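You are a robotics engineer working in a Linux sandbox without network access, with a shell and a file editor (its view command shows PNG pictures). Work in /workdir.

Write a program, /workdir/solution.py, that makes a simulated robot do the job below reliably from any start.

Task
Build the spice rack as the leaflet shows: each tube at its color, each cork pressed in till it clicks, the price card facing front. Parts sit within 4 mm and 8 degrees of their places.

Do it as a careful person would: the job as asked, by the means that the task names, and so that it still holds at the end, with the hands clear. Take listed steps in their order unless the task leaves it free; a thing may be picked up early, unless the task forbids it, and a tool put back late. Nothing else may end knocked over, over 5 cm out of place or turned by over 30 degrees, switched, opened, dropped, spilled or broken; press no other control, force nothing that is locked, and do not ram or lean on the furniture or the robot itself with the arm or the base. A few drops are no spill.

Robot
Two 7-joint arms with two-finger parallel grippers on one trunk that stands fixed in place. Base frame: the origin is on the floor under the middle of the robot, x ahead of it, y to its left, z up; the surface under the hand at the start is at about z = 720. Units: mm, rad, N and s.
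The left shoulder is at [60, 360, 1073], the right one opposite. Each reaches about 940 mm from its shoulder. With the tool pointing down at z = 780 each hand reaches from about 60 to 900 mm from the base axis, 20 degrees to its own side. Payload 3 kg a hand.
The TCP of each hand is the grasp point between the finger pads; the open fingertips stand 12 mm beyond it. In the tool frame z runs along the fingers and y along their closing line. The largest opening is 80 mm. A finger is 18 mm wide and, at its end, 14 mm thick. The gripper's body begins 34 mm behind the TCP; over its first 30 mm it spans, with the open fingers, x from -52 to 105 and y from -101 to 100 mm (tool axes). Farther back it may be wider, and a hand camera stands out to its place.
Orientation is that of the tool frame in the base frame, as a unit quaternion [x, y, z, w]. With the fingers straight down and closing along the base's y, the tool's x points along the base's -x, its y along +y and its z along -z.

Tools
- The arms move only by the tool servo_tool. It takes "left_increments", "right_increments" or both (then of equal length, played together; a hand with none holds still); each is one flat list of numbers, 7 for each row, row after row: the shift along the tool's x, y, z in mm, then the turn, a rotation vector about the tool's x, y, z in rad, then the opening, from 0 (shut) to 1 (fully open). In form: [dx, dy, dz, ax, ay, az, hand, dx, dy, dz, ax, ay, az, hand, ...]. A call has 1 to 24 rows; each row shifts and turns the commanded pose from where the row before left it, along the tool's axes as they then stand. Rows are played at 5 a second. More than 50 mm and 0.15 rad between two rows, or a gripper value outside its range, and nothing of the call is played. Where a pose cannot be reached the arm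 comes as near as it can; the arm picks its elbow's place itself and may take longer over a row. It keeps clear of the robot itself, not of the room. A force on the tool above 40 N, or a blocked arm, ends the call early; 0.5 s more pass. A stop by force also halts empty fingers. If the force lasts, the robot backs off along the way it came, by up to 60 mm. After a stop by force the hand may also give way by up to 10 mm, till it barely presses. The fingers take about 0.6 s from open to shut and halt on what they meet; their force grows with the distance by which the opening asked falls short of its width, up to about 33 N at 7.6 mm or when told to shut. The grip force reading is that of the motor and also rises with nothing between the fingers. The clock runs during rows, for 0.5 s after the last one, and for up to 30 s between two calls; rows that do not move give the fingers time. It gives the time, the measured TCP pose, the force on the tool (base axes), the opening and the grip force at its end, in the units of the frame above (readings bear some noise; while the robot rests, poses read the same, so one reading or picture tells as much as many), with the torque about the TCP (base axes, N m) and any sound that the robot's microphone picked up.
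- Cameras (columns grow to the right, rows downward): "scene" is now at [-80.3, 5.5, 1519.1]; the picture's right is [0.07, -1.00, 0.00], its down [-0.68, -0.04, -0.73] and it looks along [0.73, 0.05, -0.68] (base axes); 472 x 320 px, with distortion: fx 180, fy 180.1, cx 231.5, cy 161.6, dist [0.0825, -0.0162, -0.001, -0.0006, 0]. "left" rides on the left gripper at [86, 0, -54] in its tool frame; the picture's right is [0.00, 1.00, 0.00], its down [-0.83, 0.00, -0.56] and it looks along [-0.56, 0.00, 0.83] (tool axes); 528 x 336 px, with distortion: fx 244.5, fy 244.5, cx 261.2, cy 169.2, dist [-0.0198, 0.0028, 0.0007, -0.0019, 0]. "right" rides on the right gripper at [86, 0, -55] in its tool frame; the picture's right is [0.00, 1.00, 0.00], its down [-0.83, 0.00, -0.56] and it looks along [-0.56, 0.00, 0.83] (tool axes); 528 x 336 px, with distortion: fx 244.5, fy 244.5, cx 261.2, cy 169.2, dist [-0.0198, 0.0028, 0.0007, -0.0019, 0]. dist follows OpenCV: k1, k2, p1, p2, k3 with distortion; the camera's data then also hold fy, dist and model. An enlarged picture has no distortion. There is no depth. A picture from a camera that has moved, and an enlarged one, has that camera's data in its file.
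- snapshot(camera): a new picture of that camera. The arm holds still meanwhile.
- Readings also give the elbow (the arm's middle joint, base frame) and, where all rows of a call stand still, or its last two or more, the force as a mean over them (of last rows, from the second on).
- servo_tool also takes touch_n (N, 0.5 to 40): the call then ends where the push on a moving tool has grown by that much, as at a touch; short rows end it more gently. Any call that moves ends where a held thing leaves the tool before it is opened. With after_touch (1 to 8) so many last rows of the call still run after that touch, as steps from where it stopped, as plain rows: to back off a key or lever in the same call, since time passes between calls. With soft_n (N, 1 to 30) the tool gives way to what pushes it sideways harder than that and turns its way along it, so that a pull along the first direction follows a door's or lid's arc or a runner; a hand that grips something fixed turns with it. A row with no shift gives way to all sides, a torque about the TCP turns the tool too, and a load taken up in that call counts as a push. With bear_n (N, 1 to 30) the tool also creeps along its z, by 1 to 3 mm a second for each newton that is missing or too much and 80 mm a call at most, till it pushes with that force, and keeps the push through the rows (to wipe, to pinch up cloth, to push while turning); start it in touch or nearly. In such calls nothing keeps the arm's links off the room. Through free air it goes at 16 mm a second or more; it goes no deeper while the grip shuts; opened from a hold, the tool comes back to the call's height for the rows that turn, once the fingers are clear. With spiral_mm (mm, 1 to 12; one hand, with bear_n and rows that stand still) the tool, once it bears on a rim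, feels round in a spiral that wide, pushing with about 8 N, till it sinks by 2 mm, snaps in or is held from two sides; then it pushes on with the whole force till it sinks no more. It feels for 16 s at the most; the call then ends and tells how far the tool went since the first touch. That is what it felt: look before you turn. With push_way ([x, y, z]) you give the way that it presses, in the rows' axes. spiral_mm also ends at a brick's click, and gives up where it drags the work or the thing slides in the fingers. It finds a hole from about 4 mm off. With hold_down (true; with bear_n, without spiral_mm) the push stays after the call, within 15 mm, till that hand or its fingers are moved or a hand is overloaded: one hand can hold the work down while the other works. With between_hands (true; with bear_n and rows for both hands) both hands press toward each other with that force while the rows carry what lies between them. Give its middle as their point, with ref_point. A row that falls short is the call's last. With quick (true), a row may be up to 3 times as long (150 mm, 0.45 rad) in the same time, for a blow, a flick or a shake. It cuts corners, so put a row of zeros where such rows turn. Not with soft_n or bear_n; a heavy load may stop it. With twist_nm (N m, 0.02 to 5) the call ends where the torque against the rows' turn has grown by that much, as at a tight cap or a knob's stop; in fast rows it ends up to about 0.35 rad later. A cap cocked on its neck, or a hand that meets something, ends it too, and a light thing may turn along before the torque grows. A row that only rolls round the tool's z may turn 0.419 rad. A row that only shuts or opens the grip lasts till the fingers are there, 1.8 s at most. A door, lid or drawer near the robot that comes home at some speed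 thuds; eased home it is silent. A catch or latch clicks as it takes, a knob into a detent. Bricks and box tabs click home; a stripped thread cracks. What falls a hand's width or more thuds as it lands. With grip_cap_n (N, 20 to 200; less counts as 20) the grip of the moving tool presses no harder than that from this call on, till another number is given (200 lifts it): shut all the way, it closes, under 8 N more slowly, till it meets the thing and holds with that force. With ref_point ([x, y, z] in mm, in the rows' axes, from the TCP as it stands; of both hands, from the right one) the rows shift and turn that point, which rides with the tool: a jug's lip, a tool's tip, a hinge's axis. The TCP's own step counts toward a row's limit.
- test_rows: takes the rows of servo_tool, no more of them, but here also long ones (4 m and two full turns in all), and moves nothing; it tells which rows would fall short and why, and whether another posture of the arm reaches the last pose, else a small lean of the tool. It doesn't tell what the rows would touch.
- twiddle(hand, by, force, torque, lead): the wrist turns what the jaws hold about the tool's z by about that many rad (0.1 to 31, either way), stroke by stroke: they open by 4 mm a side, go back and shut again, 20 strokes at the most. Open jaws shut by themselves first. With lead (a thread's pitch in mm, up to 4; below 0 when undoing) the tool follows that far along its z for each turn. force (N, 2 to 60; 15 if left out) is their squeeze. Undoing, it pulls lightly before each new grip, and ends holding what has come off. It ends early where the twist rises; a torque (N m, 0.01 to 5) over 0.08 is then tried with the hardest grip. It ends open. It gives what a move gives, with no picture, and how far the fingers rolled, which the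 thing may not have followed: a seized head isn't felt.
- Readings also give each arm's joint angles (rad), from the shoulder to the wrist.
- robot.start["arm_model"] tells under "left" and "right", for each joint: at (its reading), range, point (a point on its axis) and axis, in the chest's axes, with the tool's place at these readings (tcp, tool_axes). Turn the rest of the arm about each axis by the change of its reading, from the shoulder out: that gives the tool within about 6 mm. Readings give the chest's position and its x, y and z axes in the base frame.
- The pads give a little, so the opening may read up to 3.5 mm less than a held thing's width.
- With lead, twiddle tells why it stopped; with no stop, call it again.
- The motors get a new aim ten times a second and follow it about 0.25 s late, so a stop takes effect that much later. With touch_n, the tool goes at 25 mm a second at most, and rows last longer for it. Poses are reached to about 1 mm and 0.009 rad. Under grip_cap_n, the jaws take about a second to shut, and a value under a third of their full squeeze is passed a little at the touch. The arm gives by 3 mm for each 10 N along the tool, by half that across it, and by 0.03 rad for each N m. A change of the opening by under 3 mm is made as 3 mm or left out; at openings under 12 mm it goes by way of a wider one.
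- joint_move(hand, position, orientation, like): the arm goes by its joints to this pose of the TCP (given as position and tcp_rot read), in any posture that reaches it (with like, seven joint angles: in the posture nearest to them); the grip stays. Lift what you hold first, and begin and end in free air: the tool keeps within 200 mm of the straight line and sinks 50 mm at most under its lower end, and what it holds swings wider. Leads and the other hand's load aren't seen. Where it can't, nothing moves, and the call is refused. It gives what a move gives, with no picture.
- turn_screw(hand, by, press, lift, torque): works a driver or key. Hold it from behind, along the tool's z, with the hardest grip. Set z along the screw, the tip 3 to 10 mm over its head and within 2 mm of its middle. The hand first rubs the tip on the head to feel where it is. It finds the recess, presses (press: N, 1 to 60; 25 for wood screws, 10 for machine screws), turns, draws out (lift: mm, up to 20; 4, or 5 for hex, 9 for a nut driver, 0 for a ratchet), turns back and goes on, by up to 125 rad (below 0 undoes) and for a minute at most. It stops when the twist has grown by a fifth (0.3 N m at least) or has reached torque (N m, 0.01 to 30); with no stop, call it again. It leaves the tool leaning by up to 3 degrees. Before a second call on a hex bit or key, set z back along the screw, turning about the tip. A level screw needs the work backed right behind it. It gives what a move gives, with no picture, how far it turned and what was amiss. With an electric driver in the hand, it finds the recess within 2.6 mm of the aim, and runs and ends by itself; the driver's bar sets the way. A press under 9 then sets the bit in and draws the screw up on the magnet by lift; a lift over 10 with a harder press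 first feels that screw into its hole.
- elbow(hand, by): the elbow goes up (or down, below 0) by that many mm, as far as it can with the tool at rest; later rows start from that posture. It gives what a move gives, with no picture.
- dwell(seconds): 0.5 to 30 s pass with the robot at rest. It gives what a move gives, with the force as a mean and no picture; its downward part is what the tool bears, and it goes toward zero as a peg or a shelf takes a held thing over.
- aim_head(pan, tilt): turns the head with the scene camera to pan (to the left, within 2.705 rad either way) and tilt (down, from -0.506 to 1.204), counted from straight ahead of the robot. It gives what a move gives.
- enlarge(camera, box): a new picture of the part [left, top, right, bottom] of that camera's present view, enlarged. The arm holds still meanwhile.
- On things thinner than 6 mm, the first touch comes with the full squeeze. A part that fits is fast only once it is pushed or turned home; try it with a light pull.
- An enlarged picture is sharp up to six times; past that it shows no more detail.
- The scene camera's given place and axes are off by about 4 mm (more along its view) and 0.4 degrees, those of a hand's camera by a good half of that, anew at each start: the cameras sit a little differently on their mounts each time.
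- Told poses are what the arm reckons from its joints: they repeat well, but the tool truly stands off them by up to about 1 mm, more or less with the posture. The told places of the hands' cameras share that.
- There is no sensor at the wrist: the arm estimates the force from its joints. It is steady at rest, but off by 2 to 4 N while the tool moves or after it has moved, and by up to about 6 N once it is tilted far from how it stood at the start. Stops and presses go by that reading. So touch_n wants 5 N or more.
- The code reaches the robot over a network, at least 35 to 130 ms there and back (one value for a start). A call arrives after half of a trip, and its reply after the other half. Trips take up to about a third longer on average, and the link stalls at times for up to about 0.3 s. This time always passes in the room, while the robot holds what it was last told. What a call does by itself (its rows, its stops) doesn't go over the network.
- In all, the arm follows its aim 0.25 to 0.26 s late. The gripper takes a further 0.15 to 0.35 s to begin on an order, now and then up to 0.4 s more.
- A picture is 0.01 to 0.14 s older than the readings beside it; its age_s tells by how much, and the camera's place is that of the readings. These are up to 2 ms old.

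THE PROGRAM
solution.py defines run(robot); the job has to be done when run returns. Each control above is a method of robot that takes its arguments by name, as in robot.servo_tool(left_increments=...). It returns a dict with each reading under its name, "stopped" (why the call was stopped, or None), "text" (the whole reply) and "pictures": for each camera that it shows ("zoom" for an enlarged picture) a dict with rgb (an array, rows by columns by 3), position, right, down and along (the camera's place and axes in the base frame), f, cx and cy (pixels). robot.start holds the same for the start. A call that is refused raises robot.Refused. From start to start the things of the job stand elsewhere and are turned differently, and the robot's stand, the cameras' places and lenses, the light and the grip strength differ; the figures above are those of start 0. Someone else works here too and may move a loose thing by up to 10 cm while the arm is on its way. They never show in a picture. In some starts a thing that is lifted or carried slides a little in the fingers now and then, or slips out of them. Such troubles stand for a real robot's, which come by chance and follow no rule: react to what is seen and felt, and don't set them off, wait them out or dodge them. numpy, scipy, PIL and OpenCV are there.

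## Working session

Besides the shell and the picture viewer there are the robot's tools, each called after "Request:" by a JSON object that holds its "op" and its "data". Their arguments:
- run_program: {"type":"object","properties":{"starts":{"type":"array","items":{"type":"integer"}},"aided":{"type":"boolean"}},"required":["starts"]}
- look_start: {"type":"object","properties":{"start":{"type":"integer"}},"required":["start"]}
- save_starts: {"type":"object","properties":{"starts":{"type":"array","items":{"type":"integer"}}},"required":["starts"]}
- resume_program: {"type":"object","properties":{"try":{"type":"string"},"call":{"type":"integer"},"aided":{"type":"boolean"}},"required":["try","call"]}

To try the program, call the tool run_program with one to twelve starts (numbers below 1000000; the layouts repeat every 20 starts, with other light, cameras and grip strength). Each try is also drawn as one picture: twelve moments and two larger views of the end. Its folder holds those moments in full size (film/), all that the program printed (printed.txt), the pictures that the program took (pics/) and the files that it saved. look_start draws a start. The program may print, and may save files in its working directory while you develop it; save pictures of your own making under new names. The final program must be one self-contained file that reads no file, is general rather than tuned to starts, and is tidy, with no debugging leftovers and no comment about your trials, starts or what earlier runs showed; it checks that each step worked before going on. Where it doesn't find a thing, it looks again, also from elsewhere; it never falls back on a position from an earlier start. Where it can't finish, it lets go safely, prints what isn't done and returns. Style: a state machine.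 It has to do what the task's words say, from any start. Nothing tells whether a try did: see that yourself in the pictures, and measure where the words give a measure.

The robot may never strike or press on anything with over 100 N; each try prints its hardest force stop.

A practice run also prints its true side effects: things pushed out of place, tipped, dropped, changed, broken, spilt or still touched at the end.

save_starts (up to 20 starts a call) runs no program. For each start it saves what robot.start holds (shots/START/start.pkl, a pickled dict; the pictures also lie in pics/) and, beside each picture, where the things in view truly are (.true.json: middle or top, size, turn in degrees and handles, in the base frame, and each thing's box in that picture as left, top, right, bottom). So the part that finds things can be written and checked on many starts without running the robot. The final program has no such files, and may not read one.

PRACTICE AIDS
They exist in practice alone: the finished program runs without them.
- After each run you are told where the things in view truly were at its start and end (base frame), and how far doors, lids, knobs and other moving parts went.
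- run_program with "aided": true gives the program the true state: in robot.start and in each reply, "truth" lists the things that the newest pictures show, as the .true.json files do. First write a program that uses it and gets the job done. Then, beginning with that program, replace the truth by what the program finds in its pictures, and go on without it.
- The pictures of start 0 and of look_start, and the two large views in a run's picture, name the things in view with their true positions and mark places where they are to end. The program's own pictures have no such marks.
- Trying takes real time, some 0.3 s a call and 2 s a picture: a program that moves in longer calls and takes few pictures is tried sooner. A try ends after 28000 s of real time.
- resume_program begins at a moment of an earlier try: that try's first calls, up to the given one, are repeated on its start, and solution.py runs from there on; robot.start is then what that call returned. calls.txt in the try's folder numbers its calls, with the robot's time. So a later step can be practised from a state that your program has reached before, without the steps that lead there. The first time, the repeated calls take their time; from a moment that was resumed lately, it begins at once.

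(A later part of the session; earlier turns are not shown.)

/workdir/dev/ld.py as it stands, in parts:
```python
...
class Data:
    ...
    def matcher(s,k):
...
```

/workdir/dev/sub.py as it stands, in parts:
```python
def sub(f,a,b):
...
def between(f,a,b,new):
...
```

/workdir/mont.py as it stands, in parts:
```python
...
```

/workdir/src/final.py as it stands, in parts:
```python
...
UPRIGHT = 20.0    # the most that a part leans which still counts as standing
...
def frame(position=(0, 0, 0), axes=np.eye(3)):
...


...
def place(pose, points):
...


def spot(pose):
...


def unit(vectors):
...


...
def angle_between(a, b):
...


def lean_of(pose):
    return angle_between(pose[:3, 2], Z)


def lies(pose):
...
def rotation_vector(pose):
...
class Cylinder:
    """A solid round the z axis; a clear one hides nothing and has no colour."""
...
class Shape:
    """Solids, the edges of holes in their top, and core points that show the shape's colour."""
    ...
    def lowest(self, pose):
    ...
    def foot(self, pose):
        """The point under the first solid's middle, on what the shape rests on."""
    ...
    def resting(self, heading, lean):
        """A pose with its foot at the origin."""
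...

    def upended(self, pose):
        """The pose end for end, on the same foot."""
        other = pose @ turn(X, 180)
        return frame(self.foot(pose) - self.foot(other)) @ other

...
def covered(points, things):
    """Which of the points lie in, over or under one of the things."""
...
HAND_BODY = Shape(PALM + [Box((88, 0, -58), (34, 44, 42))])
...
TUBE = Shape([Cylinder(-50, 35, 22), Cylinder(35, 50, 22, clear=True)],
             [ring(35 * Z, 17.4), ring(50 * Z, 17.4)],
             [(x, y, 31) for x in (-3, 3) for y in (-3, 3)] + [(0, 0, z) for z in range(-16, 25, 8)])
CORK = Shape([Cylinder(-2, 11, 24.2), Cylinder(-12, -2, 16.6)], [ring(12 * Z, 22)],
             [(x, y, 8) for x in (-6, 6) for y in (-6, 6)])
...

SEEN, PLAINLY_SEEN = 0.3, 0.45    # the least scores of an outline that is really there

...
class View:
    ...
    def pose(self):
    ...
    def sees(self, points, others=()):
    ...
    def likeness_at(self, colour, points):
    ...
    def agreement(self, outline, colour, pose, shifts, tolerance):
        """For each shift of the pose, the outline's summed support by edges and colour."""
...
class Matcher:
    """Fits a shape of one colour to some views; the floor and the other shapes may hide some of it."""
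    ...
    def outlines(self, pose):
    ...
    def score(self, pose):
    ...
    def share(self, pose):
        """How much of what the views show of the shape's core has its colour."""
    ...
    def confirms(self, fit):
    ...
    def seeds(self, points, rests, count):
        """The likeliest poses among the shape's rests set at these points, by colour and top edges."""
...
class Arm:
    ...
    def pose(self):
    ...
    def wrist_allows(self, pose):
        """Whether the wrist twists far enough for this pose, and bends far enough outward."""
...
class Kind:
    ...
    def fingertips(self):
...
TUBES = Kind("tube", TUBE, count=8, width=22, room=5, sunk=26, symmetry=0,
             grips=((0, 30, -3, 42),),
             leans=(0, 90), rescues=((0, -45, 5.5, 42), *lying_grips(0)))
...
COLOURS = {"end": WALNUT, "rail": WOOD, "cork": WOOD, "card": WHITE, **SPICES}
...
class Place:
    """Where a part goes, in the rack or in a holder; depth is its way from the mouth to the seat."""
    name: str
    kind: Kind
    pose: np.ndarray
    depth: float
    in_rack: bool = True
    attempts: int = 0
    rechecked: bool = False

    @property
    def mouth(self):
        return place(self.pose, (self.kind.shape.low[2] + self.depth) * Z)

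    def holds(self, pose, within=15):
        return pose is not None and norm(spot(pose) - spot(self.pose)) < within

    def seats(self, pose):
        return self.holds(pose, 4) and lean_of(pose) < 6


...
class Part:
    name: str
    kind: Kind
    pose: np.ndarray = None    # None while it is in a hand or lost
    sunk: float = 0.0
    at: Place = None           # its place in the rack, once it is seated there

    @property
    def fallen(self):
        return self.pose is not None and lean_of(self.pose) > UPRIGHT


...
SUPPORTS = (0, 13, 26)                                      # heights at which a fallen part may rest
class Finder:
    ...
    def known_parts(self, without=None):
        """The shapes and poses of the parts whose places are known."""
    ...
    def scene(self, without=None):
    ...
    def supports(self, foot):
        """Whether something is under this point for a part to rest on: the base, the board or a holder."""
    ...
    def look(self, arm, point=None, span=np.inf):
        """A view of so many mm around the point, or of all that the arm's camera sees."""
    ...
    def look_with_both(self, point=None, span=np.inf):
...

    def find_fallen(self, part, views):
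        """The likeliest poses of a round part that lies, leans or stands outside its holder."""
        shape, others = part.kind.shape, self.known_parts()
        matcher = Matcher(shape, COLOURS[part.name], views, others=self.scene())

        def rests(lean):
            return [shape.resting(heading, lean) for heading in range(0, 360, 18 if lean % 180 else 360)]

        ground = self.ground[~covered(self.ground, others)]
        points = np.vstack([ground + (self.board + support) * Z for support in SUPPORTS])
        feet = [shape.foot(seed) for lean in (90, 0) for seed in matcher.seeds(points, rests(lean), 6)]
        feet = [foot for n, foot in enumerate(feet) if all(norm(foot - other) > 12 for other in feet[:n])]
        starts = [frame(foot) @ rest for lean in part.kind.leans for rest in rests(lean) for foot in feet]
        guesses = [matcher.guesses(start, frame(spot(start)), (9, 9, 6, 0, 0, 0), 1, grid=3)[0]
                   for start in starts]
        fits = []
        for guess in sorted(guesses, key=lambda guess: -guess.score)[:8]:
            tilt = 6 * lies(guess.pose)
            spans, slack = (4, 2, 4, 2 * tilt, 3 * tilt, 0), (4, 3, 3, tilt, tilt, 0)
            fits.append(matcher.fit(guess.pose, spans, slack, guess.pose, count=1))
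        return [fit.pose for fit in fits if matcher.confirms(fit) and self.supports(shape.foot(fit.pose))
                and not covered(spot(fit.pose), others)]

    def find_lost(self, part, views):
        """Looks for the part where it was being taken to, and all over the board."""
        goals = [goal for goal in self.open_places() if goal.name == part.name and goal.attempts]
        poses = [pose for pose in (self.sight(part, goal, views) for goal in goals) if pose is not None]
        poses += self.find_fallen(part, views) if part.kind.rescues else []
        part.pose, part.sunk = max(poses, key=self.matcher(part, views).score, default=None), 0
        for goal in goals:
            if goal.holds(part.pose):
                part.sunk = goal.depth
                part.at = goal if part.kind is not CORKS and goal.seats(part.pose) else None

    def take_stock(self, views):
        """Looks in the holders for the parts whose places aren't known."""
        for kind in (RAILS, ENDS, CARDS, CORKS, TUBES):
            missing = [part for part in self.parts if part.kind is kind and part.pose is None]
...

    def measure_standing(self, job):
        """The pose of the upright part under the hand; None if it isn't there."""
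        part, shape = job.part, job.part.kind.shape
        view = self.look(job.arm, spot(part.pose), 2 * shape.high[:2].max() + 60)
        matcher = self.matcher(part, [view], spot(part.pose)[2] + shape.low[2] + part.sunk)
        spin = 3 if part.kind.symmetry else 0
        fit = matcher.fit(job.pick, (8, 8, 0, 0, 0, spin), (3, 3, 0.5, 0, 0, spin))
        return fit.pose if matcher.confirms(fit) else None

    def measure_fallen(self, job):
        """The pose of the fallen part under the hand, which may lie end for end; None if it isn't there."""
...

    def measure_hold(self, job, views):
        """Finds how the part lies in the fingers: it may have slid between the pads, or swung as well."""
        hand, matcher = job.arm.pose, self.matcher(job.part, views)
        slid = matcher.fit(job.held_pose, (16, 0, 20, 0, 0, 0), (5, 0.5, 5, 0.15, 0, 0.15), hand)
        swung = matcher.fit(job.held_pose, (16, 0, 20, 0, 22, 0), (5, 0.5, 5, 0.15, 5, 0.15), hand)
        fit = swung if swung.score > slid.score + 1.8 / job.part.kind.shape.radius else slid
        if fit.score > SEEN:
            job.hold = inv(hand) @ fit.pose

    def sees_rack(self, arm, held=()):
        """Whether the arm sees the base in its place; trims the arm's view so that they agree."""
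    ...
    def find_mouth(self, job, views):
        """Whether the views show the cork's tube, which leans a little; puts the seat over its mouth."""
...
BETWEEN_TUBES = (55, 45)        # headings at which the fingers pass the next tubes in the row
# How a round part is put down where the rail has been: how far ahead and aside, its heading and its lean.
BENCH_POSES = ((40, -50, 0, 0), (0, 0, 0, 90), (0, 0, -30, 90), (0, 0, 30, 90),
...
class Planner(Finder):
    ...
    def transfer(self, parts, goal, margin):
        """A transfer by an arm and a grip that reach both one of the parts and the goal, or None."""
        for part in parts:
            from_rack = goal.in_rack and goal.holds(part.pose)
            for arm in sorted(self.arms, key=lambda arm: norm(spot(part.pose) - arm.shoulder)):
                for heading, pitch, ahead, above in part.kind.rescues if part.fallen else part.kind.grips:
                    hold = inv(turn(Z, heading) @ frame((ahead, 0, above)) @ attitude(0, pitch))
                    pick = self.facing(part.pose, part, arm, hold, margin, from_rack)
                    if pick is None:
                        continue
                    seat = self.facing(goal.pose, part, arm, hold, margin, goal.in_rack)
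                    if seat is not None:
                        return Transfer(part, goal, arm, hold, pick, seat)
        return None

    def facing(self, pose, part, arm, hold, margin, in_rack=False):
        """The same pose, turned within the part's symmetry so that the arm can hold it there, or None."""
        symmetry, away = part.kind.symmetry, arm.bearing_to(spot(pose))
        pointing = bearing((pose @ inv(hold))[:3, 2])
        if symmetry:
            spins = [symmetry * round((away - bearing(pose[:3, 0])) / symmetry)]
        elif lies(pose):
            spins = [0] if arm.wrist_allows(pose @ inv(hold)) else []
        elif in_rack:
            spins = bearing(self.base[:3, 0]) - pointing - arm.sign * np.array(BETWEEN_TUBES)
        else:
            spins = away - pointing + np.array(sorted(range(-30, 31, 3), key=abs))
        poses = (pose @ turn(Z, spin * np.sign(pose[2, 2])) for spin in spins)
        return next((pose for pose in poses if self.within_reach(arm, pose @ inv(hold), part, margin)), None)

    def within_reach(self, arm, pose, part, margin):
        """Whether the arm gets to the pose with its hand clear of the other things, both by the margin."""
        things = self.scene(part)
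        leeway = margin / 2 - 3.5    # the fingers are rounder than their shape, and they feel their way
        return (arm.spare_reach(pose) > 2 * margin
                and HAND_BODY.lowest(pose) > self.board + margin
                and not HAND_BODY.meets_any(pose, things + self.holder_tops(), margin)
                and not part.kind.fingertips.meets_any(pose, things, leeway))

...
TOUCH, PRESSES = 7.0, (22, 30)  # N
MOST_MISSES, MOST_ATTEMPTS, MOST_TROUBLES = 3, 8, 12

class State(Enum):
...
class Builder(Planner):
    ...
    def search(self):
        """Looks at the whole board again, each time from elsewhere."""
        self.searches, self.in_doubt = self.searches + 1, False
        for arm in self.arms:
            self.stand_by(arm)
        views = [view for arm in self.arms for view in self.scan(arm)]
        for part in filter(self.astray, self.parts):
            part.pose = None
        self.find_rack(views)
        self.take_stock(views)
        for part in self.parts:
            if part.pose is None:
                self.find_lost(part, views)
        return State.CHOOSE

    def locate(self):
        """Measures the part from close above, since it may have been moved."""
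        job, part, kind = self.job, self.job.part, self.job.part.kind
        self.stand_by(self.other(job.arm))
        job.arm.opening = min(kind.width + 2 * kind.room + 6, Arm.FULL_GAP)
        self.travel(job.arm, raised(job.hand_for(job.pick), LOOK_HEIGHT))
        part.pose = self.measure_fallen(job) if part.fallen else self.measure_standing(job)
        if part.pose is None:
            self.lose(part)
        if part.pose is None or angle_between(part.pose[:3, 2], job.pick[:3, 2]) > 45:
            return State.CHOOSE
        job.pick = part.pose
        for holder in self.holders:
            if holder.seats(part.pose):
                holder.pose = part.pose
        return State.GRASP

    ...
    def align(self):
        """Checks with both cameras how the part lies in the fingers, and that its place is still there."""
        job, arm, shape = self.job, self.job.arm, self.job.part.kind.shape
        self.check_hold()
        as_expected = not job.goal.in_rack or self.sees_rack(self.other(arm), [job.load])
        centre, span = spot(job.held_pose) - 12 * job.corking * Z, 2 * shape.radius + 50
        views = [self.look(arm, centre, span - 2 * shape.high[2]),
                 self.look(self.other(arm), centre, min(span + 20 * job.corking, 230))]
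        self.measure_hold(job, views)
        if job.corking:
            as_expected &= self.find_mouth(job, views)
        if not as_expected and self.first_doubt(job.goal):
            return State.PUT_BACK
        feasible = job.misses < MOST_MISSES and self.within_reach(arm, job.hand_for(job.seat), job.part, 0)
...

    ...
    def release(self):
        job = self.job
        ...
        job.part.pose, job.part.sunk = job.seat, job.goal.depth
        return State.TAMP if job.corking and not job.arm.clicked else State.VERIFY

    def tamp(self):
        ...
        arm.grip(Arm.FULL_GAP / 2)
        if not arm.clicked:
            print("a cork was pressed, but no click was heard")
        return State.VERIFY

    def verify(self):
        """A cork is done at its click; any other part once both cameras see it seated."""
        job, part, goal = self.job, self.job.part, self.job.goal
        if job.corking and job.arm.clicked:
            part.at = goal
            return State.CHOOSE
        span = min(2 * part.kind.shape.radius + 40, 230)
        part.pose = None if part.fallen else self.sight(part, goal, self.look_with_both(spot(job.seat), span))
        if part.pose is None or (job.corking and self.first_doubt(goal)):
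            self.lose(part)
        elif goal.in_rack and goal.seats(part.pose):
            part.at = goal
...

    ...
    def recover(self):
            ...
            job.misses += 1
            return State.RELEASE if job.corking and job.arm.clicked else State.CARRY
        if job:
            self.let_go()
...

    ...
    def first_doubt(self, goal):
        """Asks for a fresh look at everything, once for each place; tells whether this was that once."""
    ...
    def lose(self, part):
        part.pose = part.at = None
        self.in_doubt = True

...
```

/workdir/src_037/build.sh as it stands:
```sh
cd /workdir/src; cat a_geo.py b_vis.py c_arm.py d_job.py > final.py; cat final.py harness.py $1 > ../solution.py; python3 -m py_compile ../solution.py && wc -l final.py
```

View /tmp/m.png

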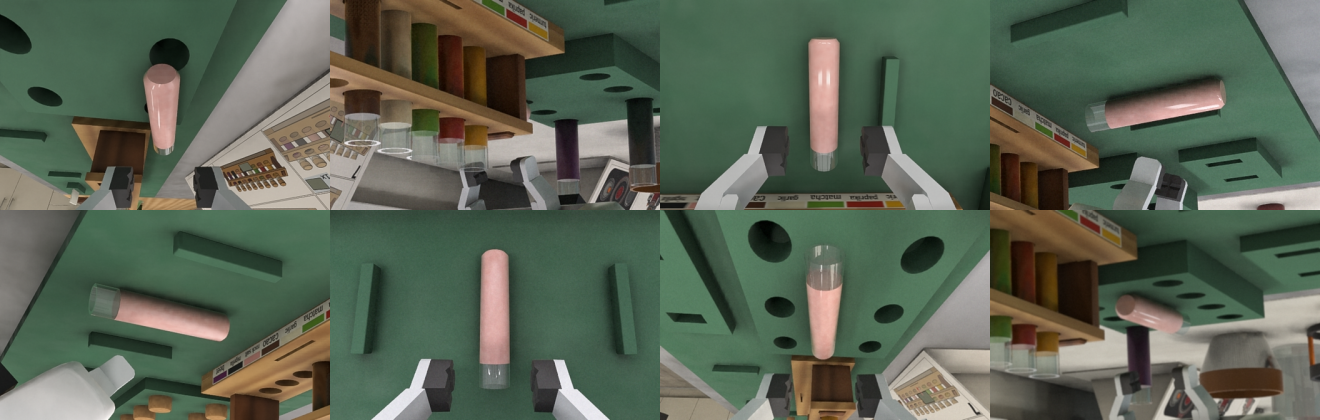

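```bash
cd /workdir; cat > dev/t30.py <<'EOF'
exec(open('dev/ld.py').read())
import os
NECK=Shape([Cylinder(35,50,22,clear=True)])
def walls(m,pose):
    o=[(v,r[(r[:,2]>36)&((abs(r[:,5])>.9)|(r[:,2]>49))&(norm(r[:,:2],axis=1)>10)]) for v,r in m.outlines(pose)]
    o=[(v,r) for v,r in o if len(r)>2]
    return sum(v.agreement(r,m.colour,pose,np.zeros((1,3)),0.8)[0] for v,r in o)/(5+sum(len(r) for v,r in o))
def pale(m,pose):
    out=[]
    for v in m.views:
        side=unit(np.cross(pose[:3,2],spot(v.pose)-spot(pose)))
        ax=place(pose,[(0,0,z) for z in (41,43,45,47)])
        inner=np.vstack([ax+side*s for s in (-7,-3.5,0,3.5,7)])
        if not v.sees(inner,m.others).all(): continue
        l=v.likeness_at(None,inner); c=v.likeness_at(m.colour,inner)
        out.append(np.mean(l*(c<.5)))
    return np.mean(out) if out else np.nan
for run in sorted(glob.glob('runs/03[3-9]_*')):
    if not os.path.exists(run+'/data.pkl'): continue
    if not any('STRAY' in l and 'cork' not in l and 'lean' in l for l in open(run+'/log.txt')): continue
    D=Data(run[5:]); best={}
    for k,f in enumerate(D.fits):
        if f['shape']=='TUBE' and f['state'] in('search','locate') and lies(f['out']) and f['score']>.45:
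            key=tuple(f['views'])
            if key not in best or f['score']>D.fits[best[key]]['score']: best[key]=k
    for key,k in best.items():
        f=D.fits[k]; m=D.matcher(k); p=f['out']; q=TUBE.upended(p)
        T=[t for i in key for t in (D.pics[i]['truth'] or []) if f['name'] in t['name']] if f['name']!='none' else [t for i in key for t in (D.pics[i]['truth'] or []) if 'tube' in t['name'] and norm(t['centre']-spot(p))<20]
        right='?'
        if T:
            c=np.array(T[-1]['centre']); right='p' if norm(c-spot(p))<norm(c-spot(q)) else 'q'; right+=f"{min(norm(c-spot(p)),norm(c-spot(q))):.0f}"
        print(run[5:],k,f['state'][:3],spot(p).round(),right,'whole %.2f %.2f'%(m.score(p),m.score(q)),'walls %.2f %.2f'%(walls(m,p),walls(m,q)),'pale %.2f %.2f'%(pale(m,p),pale(m,q)))
EOF
python3 dev/t30.py 2>&1 | tail -40
```

```text
035_start29 47 loc [674.  73. 740.] p1 whole 0.58 0.54 walls 0.48 0.02 pale 0.86 0.00
035_start29 63 sea [681. 300. 752.] p2 whole 0.62 0.45 walls 0.17 0.10 pale 0.91 0.22
035_start29 77 sea [680. 300. 752.] p2 whole 0.58 0.46 walls 0.16 0.13 pale 0.92 0.23
035_start29 91 sea [680. 300. 753.] p1 whole 0.72 0.48 walls 0.27 0.12 pale 0.91 0.27
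035_start29 105 sea [681. 300. 751.] p2 whole 0.58 0.48 walls 0.17 0.17 pale 0.94 0.21
035_start29 119 sea [680. 300. 752.] p1 whole 0.60 0.46 walls 0.16 0.12 pale 0.91 0.27
035_start29 127 loc [679. 300. 752.] p1 whole 0.58 0.55 walls 0.45 0.01 pale 0.82 0.08
038_start110 85 sea [860. 303. 763.] ? whole 0.81 0.67 walls 0.25 0.39 pale 0.22 0.95
038_start110 87 loc [861. 286. 766.] ? whole 0.83 0.48 walls 0.67 0.13 pale 0.00 0.10
038_start110 88 loc [861. 286. 765.] ? whole 0.81 0.47 walls 0.66 0.11 pale 0.00 0.16
038_start110 98 sea [662. 120. 739.] ? whole 0.74 0.55 walls 0.01 0.32 pale 0.04 0.92
038_start110 107 loc [676. 120. 741.] ? whole 0.70 0.54 walls 0.43 0.05 pale 0.92 0.00
038_start110 108 loc [675. 120. 741.] ? whole 0.66 0.49 walls 0.59 0.01 pale 0.82 0.00
038_start110 118 sea [671.  69. 740.] ? whole 0.73 0.62 walls 0.27 0.01 pale 0.85 0.00
038_start110 126 loc [669.  69. 740.] ? whole 0.59 0.59 walls 0.49 0.01 pale 0.90 0.00
039_start40 72 sea [854. 381. 764.] p2 whole 0.80 0.57 walls 0.39 0.07 pale 0.95 0.03
039_start40 94 sea [802. 346. 765.] p1 whole 0.79 0.65 walls 0.28 0.03 pale 0.93 0.00
039_start40 102 loc [803. 333. 767.] q2 whole 0.55 0.50 walls 0.26 0.15 pale 0.06 0.44
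039_start42 84 sea [929. 435. 771.] ? whole 0.62 0.54 walls 0.00 0.15 pale nan 0.00
039_start42 99 sea [934. 439. 746.] p9 whole 0.65 0.25 walls 0.34 0.11 pale 0.45 0.06
039_start42 113 sea [934. 439. 751.] p13 whole 0.66 0.53 walls 0.00 0.15 pale nan 0.00
039_start42 120 loc [936. 440. 742.] p4 whole 0.54 0.31 walls 0.29 0.07 pale 0.97 0.08
039_start42 132 sea [917. 437. 760.] ? whole 0.61 0.51 walls 0.10 0.00 pale 0.00 nan
039_start42 148 sea [913. 431. 774.] ? whole 0.61 0.49 walls 0.11 0.00 pale 0.00 nan
039_start42 159 sea [934. 439. 745.] p8 whole 0.56 0.26 walls 0.32 0.09 pale 0.54 0.02
039_start42 172 sea [932. 437. 760.] ? whole 0.62 0.47 walls 0.00 0.14 pale nan 0.00
039_start42 189 sea [918. 438. 758.] ? whole 0.62 0.52 walls 0.13 0.00 pale 0.00 nan
039_start42 204 sea [913. 432. 775.] ? whole 0.61 0.52 walls 0.10 0.00 pale 0.00 nan
039_start43 63 sea [779.  74. 735.] ? whole 0.50 0.58 walls 0.30 0.57 pale nan nan
039_start43 127 sea [802. 417. 765.] p2 whole 0.77 0.69 walls 0.15 0.00 pale 0.95 0.29
039_start43 135 loc [796. 428. 764.] q2 whole 0.62 0.57 walls 0.16 0.33 pale 0.01 0.52
039_start43 145 sea [671.  63. 739.] p2 whole 0.74 0.62 walls 0.32 0.03 pale 0.85 0.01
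039_start43 152 loc [671.  63. 739.] p2 whole 0.59 0.58 walls 0.47 0.02 pale 0.87 0.00
039_start45 58 sea [861. 244. 760.] p2 whole 0.56 0.35 walls 0.31 0.06 pale 0.92 0.09
039_start45 100 sea [860. 242. 765.] p8 whole 0.65 0.50 walls 0.28 0.06 pale nan 0.27
039_start45 112 sea [862. 245. 757.] p1 whole 0.61 0.28 walls 0.50 0.07 pale 0.73 0.13
039_start45 129 sea [860. 242. 764.] p7 whole 0.63 0.50 walls 0.22 0.07 pale 0.65 0.09
039_start45 139 sea [861. 241. 763.] p7 whole 0.54 0.36 walls 0.20 0.07 pale 0.69 0.17
039_start45 158 sea [860. 242. 765.] p8 whole 0.64 0.48 walls 0.30 0.09 pale nan 0.23
039_start45 168 sea [862. 244. 759.] p1 whole 0.60 0.30 walls 0.46 0.06 pale 0.91 0.13
```

```bash
cd /workdir; cp -r src src_038; cat > /tmp/e1.py <<'EOF'
exec(open('/workdir/dev/sub.py').read())
A,B,C,D='a_geo.py','b_vis.py','c_arm.py','d_job.py'
sub(A,'''    def upended(self, pose):''','''    def rests(self, lean):
        """Resting poses with this lean, all the way round."""
        return [self.resting(heading, lean) for heading in range(0, 360, 18 if lean % 180 else 360)]

    def upended(self, pose):''')
sub(A,'''def lean_of(pose):
    return angle_between(pose[:3, 2], Z)
''','''def lean_of(pose, against=np.eye(4)):
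    return angle_between(pose[:3, 2], against[:3, 2])
''')
sub(A,'''CORK = Shape(''','''NECK = Shape([Cylinder(37, 50, 22)], core=[(x, y, z) for x in (-5, 5) for y in (-5, 5) for z in (42, 46)])
CORK = Shape(''')
between(D,'''    def find_fallen(''','''    def find_lost(''','''    def find_fallen(self, part, views):
        """The likeliest poses of a round part that lies, leans or stands outside its holder."""
        shape = part.kind.shape
        matcher = Matcher(shape, COLOURS[part.name], views, others=self.scene(part))
        ground = self.ground[~covered(self.ground, self.known_parts(part))]
        points = np.vstack([ground + (self.board + support) * Z for support in SUPPORTS])
        feet = [shape.foot(seed) for lean in (90, 0) for seed in matcher.seeds(points, shape.rests(lean), 6)]
        feet = [foot for n, foot in enumerate(feet) if all(norm(foot - other) > 12 for other in feet[:n])]
        return self.fit_rests(part, views, feet)

    def fit_rests(self, part, views, feet):
        """The poses in which the views may show a round part at rest near one of the feet."""
        shape = part.kind.shape
        matcher = Matcher(shape, COLOURS[part.name], views, others=self.scene(part))
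        starts = [frame(foot) @ rest for lean in part.kind.leans for rest in shape.rests(lean) for foot in feet]
        guesses = [matcher.guesses(start, frame(spot(start)), (9, 9, 6, 0, 0, 0), 1, grid=3)[0]
                   for start in starts]
        fits = []
        for guess in sorted(guesses, key=lambda guess: -guess.score)[:8]:
            tilt = 6 * lies(guess.pose)
            spans, slack = (4, 2, 4, 2 * tilt, 3 * tilt, 0), (4, 3, 3, tilt, tilt, 0)
            fits.append(matcher.fit(guess.pose, spans, slack, guess.pose, count=1))
        return [fit.pose for fit in fits if matcher.confirms(fit) and self.supports(shape.foot(fit.pose))
                and not covered(spot(fit.pose), self.known_parts(part))]

    def likeliest(self, part, poses, views, floor=-np.inf):
        """The pose that fits the views best, or None; a lying tube's ends are told by its clear neck."""
        def neck_shows(pose):
            matcher = Matcher(NECK, None, views, others=[*self.scene(part), (TUBE, pose)])
            return matcher.score(pose) + matcher.share(pose)

        pose = max(poses, key=self.matcher(part, views, floor).score, default=None)
        if part.kind is TUBES and pose is not None and lies(pose):
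            return max(pose, TUBE.upended(pose), key=neck_shows)
        return pose

''')
sub(D,'''max(poses, key=self.matcher(part, views).score, default=None), 0''','''self.likeliest(part, poses, views), 0''')
between(D,'''    def measure_standing(''','''    def measure_hold(''','''    def measure(self, job):
        """The pose of the part under the hand, or None; one that strayed may rest otherwise than it seemed."""
        part, shape = job.part, job.part.kind.shape
        if part.strayed:
            views = self.look_with_both(spot(part.pose), 2 * shape.radius + 50)
        else:
            views = [self.look(job.arm, spot(part.pose), 2 * shape.high[:2].max() + 60)]
        floor = spot(part.pose)[2] + shape.low[2] + part.sunk
        matcher, spin = self.matcher(part, views, floor), 3 if part.kind.symmetry else 0
        if part.fallen:
            fit = matcher.fit(job.pick, (4, 8, 8, 8, 8, 0), (3, 3, 3, 5, 5, 0), job.pick)
        else:
            fit = matcher.fit(job.pick, (8, 8, 0, 0, 0, spin), (3, 3, 0.5, 0, 0, spin))
        poses = [fit.pose] if matcher.confirms(fit) else []
        if part.strayed:
            rivals = self.fit_rests(part, views, [shape.foot(part.pose)])
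            poses += [pose for pose in rivals if not poses or lean_of(pose, fit.pose) > UPRIGHT]
        return self.likeliest(part, poses, views, floor)

''')
sub(D,'''    at: Place = None           # its place in the rack, once it is seated there
''','''    at: Place = None           # its place in the rack, once it is seated there
    strayed: bool = False      # whether it has ever had to be looked for again
''')
between(D,'''        part.pose = self.measure_fallen(job)''','''        job.pick = part.pose''','''        part.pose = self.measure(job)
        if part.pose is None:
            self.lose(part)
        if part.pose is None or norm(rotation_vector(inv(job.pick) @ part.pose)) > UPRIGHT:
            return State.CHOOSE
''')
sub(D,'''        part.pose = part.at = None
        self.in_doubt = True''','''        part.pose = part.at = None
        part.strayed = self.in_doubt = True''')
sub(D,'''        for part in self.parts:
            if part.pose is None:
                self.find_lost(part, views)''','''        for part in self.parts:
            if part.pose is None:
                part.strayed = True
                self.find_lost(part, views)''')
# the hold
sub(D,'''        """Finds how the part lies in the fingers: it may have slid between the pads, or swung as well."""''','''        """Finds how the part lies in the fingers, slid or swung as well; tells whether that is clear."""''')
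sub(D,'''            job.hold = inv(hand) @ fit.pose
''','''            job.hold = inv(hand) @ fit.pose
        return fit.score > FAIRLY_SEEN
''')
sub(B,'''SEEN, PLAINLY_SEEN = 0.3, 0.45    # the least scores of an outline that is really there''','''SEEN, FAIRLY_SEEN, PLAINLY_SEEN = 0.3, 0.4, 0.45    # the least scores of an outline that is really there''')
sub(D,'''        self.measure_hold(job, views)
        if job.corking:
            as_expected &= self.find_mouth(job, views)''','''        hold_is_clear = self.measure_hold(job, views)
        if job.corking:
            as_expected &= self.find_mouth(job, views) and hold_is_clear''')
# tamping only what is seen
sub(D,'''        return State.TAMP if job.corking and not job.arm.clicked else State.VERIFY
''','''        return State.VERIFY
''')
sub(D,'''    attempts: int = 0
''','''    attempts: int = 0
    tamps: int = 0
''')
sub(D,'''        if not arm.clicked:
            print(''','''        job.goal.tamps += 1
        if not arm.clicked:
            print(''')
sub(D,'''        if part.pose is None or (job.corking and self.first_doubt(goal)):
            self.lose(part)
        elif goal.in_rack and goal.seats(part.pose):''','''        if part.pose is None:
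            self.lose(part)
        elif goal.in_rack and goal.seats(part.pose) and (goal.tamps >= MOST_TAMPS or not job.corking):''')
sub(D,'''MOST_MISSES, MOST_ATTEMPTS, MOST_TROUBLES = 3, 8, 12''','''MOST_TAMPS, MOST_MISSES, MOST_ATTEMPTS, MOST_TROUBLES = 2, 3, 10, 12''')
sub(D,'''"""A cork is done at its click; any other part once both cameras see it seated."""''','''"""A cork is done at its click, any other part once the cameras see it seated."""''')
# a carry that keeps failing
sub(D,'''            return State.RELEASE if job.corking and job.arm.clicked else State.CARRY
''','''            if job.corking and job.arm.clicked:
                return State.RELEASE
            return State.CARRY if job.misses < MOST_MISSES else State.PUT_BACK
''')
sub(D,'''            if seat is not None:
                job.pick, job.seat''','''            if seat is not None and not goal.holds(job.seat):
                job.pick, job.seat''')
# wrist and roll
sub(D,'''            spins = [0] if arm.wrist_allows(pose @ inv(hold)) else []
''','''            spins = ROLLS
''')
sub(D,'''        return next((pose for pose in poses if self.within_reach(arm, pose @ inv(hold), part, margin)), None)
''','''        poses = (pose for pose in poses if symmetry or arm.wrist_allows(pose @ inv(hold)))
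        return next((pose for pose in poses if self.within_reach(arm, pose @ inv(hold), part, margin)), None)
''')
sub(D,'''# How a round part is put down''','''ROLLS = (0, 12, -12)            # of the hand about a lying part's axis
# How a round part is put down''')
sub(D,'''                and HAND_BODY.lowest(pose) > self.board + margin
''','''                and HAND_BODY.lowest(pose) > self.board + margin
                and part.kind.fingertips.lowest(pose) > self.board + leeway
''')
EOF
python3 /tmp/e1.py; sh src/build.sh; awk 'length>110{print FILENAME":"FNR": "$0}' src/final.py;  timeout 280 python3 dev/t6.py > /tmp/plan_new2.txt 2>&1; diff <(sed 's/ [0-9.]*s$//' /tmp/plan_new.txt) <(sed 's/ [0-9.]*s$//' /tmp/plan_new2.txt) && echo same
```

```text
1609 final.py
src/final.py:1030:         starts = [frame(foot) @ rest for lean in part.kind.leans for rest in shape.rests(lean) for foot in feet]
src/final.py:1096:         """The pose of the part under the hand, or None; one that strayed may rest otherwise than it seemed."""
4,23c4,15
< yellow left  [857. 393. 779.] -> [824. 189. 785.] pitch 30 reach 93 87 body 7 15 fingers -1 6
< red    left  [767. 341. 779.] -> [824. 155. 785.] pitch 30 reach 182 82 body 15 9 fingers 0 0
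< green  left  [857. 289. 779.] -> [824. 121. 785.] pitch 30 reach 91 75 body 7 9 fingers -1 0
< cream  left  [767. 445. 779.] -> [824.  87. 785.] pitch 30 reach 177 66 body 15 9 fingers -1 0
< brown  left  [767. 289. 779.] -> [824.  53. 785.] pitch 30 reach 179 56 body 13 9 fingers 15 0
< pink   left  [857. 341. 779.] -> [824.  19. 785.] pitch 30 reach 94 44 body 15 9 fingers 15 0
< black  left  [767. 393. 779.] -> [824. -15. 785.] pitch 30 reach 181 32 body 15 9 fingers 15 0
< purple left  [857. 445. 779.] -> [824. -49. 785.] pitch 30 reach 89 18 body 15 9 fingers 15 0
< cork   left  [ 747. -155.  744.] -> [824. 189. 837.] pitch 36 reach 26 98 body 6 15 fingers 4 5
< cork   right [ 812. -155.  744.] -> [ 747. -155.  744.] pitch 30 reach 95 150 body 6 6 fingers 5 7
< cork   left  [ 747. -155.  744.] -> [824. 155. 837.] pitch 36 reach 26 93 body 6 15 fingers 4 3
< cork   right [ 747. -207.  744.] -> [ 747. -155.  744.] pitch 30 reach 166 150 body 8 6 fingers 5 15
< cork   left  [ 747. -155.  744.] -> [824. 121. 837.] pitch 36 reach 26 86 body 6 12 fingers 15 3
< cork   right [ 812. -207.  744.] -> [824.  87. 837.] pitch 36 reach 113 13 body 8 15 fingers 5 2
< cork   right [ 747. -259.  744.] -> [824.  53. 837.] pitch 30 reach 176 18 body 12 15 fingers 6 2
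< cork   right [ 812. -259.  744.] -> [824.  19. 837.] pitch 30 reach 115 32 body 14 15 fingers 5 2
< cork   right [ 747. -311.  744.] -> [824. -15. 837.] pitch 30 reach 181 45 body 15 15 fingers 15 2
< cork   right [ 812. -311.  744.] -> [824. -49. 837.] pitch 30 reach 120 57 body 15 15 fingers 15 2
< card   right [ 667. -175.  754.] -> [782.  70. 760.] pitch 45 reach 243 47 body 15 7 fingers 15 12
< State.INSPECT
---
> cream  left  [767. 445. 779.] -> [717.  20. 779.] pitch 30 reach 177 150 body 13 15 fingers -1 15
> cream  right [717.  20. 779.] -> [824.  87. 785.] pitch 30 reach 131 5 body 15 15 fingers 15 4
> brown  left  [767. 289. 779.] -> [824.  53. 785.] pitch 30 reach 179 63 body 13 11 fingers -1 -1
> pink   left  [857. 341. 779.] -> [824.  19. 785.] pitch 30 reach 94 51 body 7 9 fingers 0 -1
> black  left  [767. 393. 779.] -> [824. -15. 785.] pitch 30 reach 181 37 body 15 9 fingers -1 -1
> purple left  [857. 445. 779.] -> [824. -49. 785.] pitch 30 reach 89 23 body 15 9 fingers -1 -1
> Traceback (most recent call last):
>   File "/workdir/dev/t6.py", line 15, in <module>
>     t=time.time(); s=b.choose(); t=time.time()-t
>                      ~~~~~~~~^^
>   File "<string>", line 1393, in choose
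> Trouble: no tube is in sight and within reach
```

```bash
cd /workdir && ls && ls src dev src_038 && wc -l src/*.py && cat src/build.sh
```

```text
__pycache__
dev
mont.py
pics
res.json
runs
shots
solution.py
src
src_029
src_037
src_038
start0
dev:
bf.sh
col.py
e1.py
e2.py
e3.py
e4.py
e5.py
e6.py
e7.py
e8.py
endpics.py
f1.py
f2.py
f3.py
ld.py
leaf.py
lg.sh
lib0.py
m1.pkl
m1.py
m2.py
meas.py
pic.py
reach.py
refit.py
short.sh
sm.py
sub.py
t1.py
t10.py
t11.py
t12.py
t13.py
t14.py
t15.py
t16.py
t17.py
t2.py
t20.py
t21.py
t22.py
t23.py
t24.py
t25.py
t3.py
t30.py
t4.py
t5.py
t6.py
t7.py
t8.py
t9.py
tv.py
v1.py

src:
a_geo.py
b_vis.py
build.sh
c_arm.py
d_job.py
final.py
harness.py
stop_survey.py
x_drop.py
x_inj.py
x_j.py
x_probe.py
x_res.py
x_scen.py

src_038:
a_geo.py
b_vis.py
build.sh
c_arm.py
d_job.py
final.py
harness.py
stop_survey.py
x_drop.py
x_inj.py
x_j.py
x_probe.py
x_res.py
x_scen.py
   295 src/a_geo.py
   287 src/b_vis.py
   187 src/c_arm.py
   840 src/d_job.py
  1609 src/final.py
   105 src/harness.py
     1 src/stop_survey.py
    32 src/x_drop.py
    18 src/x_inj.py
     4 src/x_j.py
     9 src/x_probe.py
    43 src/x_res.py
    34 src/x_scen.py
  3464 total
cd /workdir/src; cat a_geo.py b_vis.py c_arm.py d_job.py > final.py; cat final.py harness.py $1 > ../solution.py; python3 -m py_compile ../solution.py && wc -l final.py
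```

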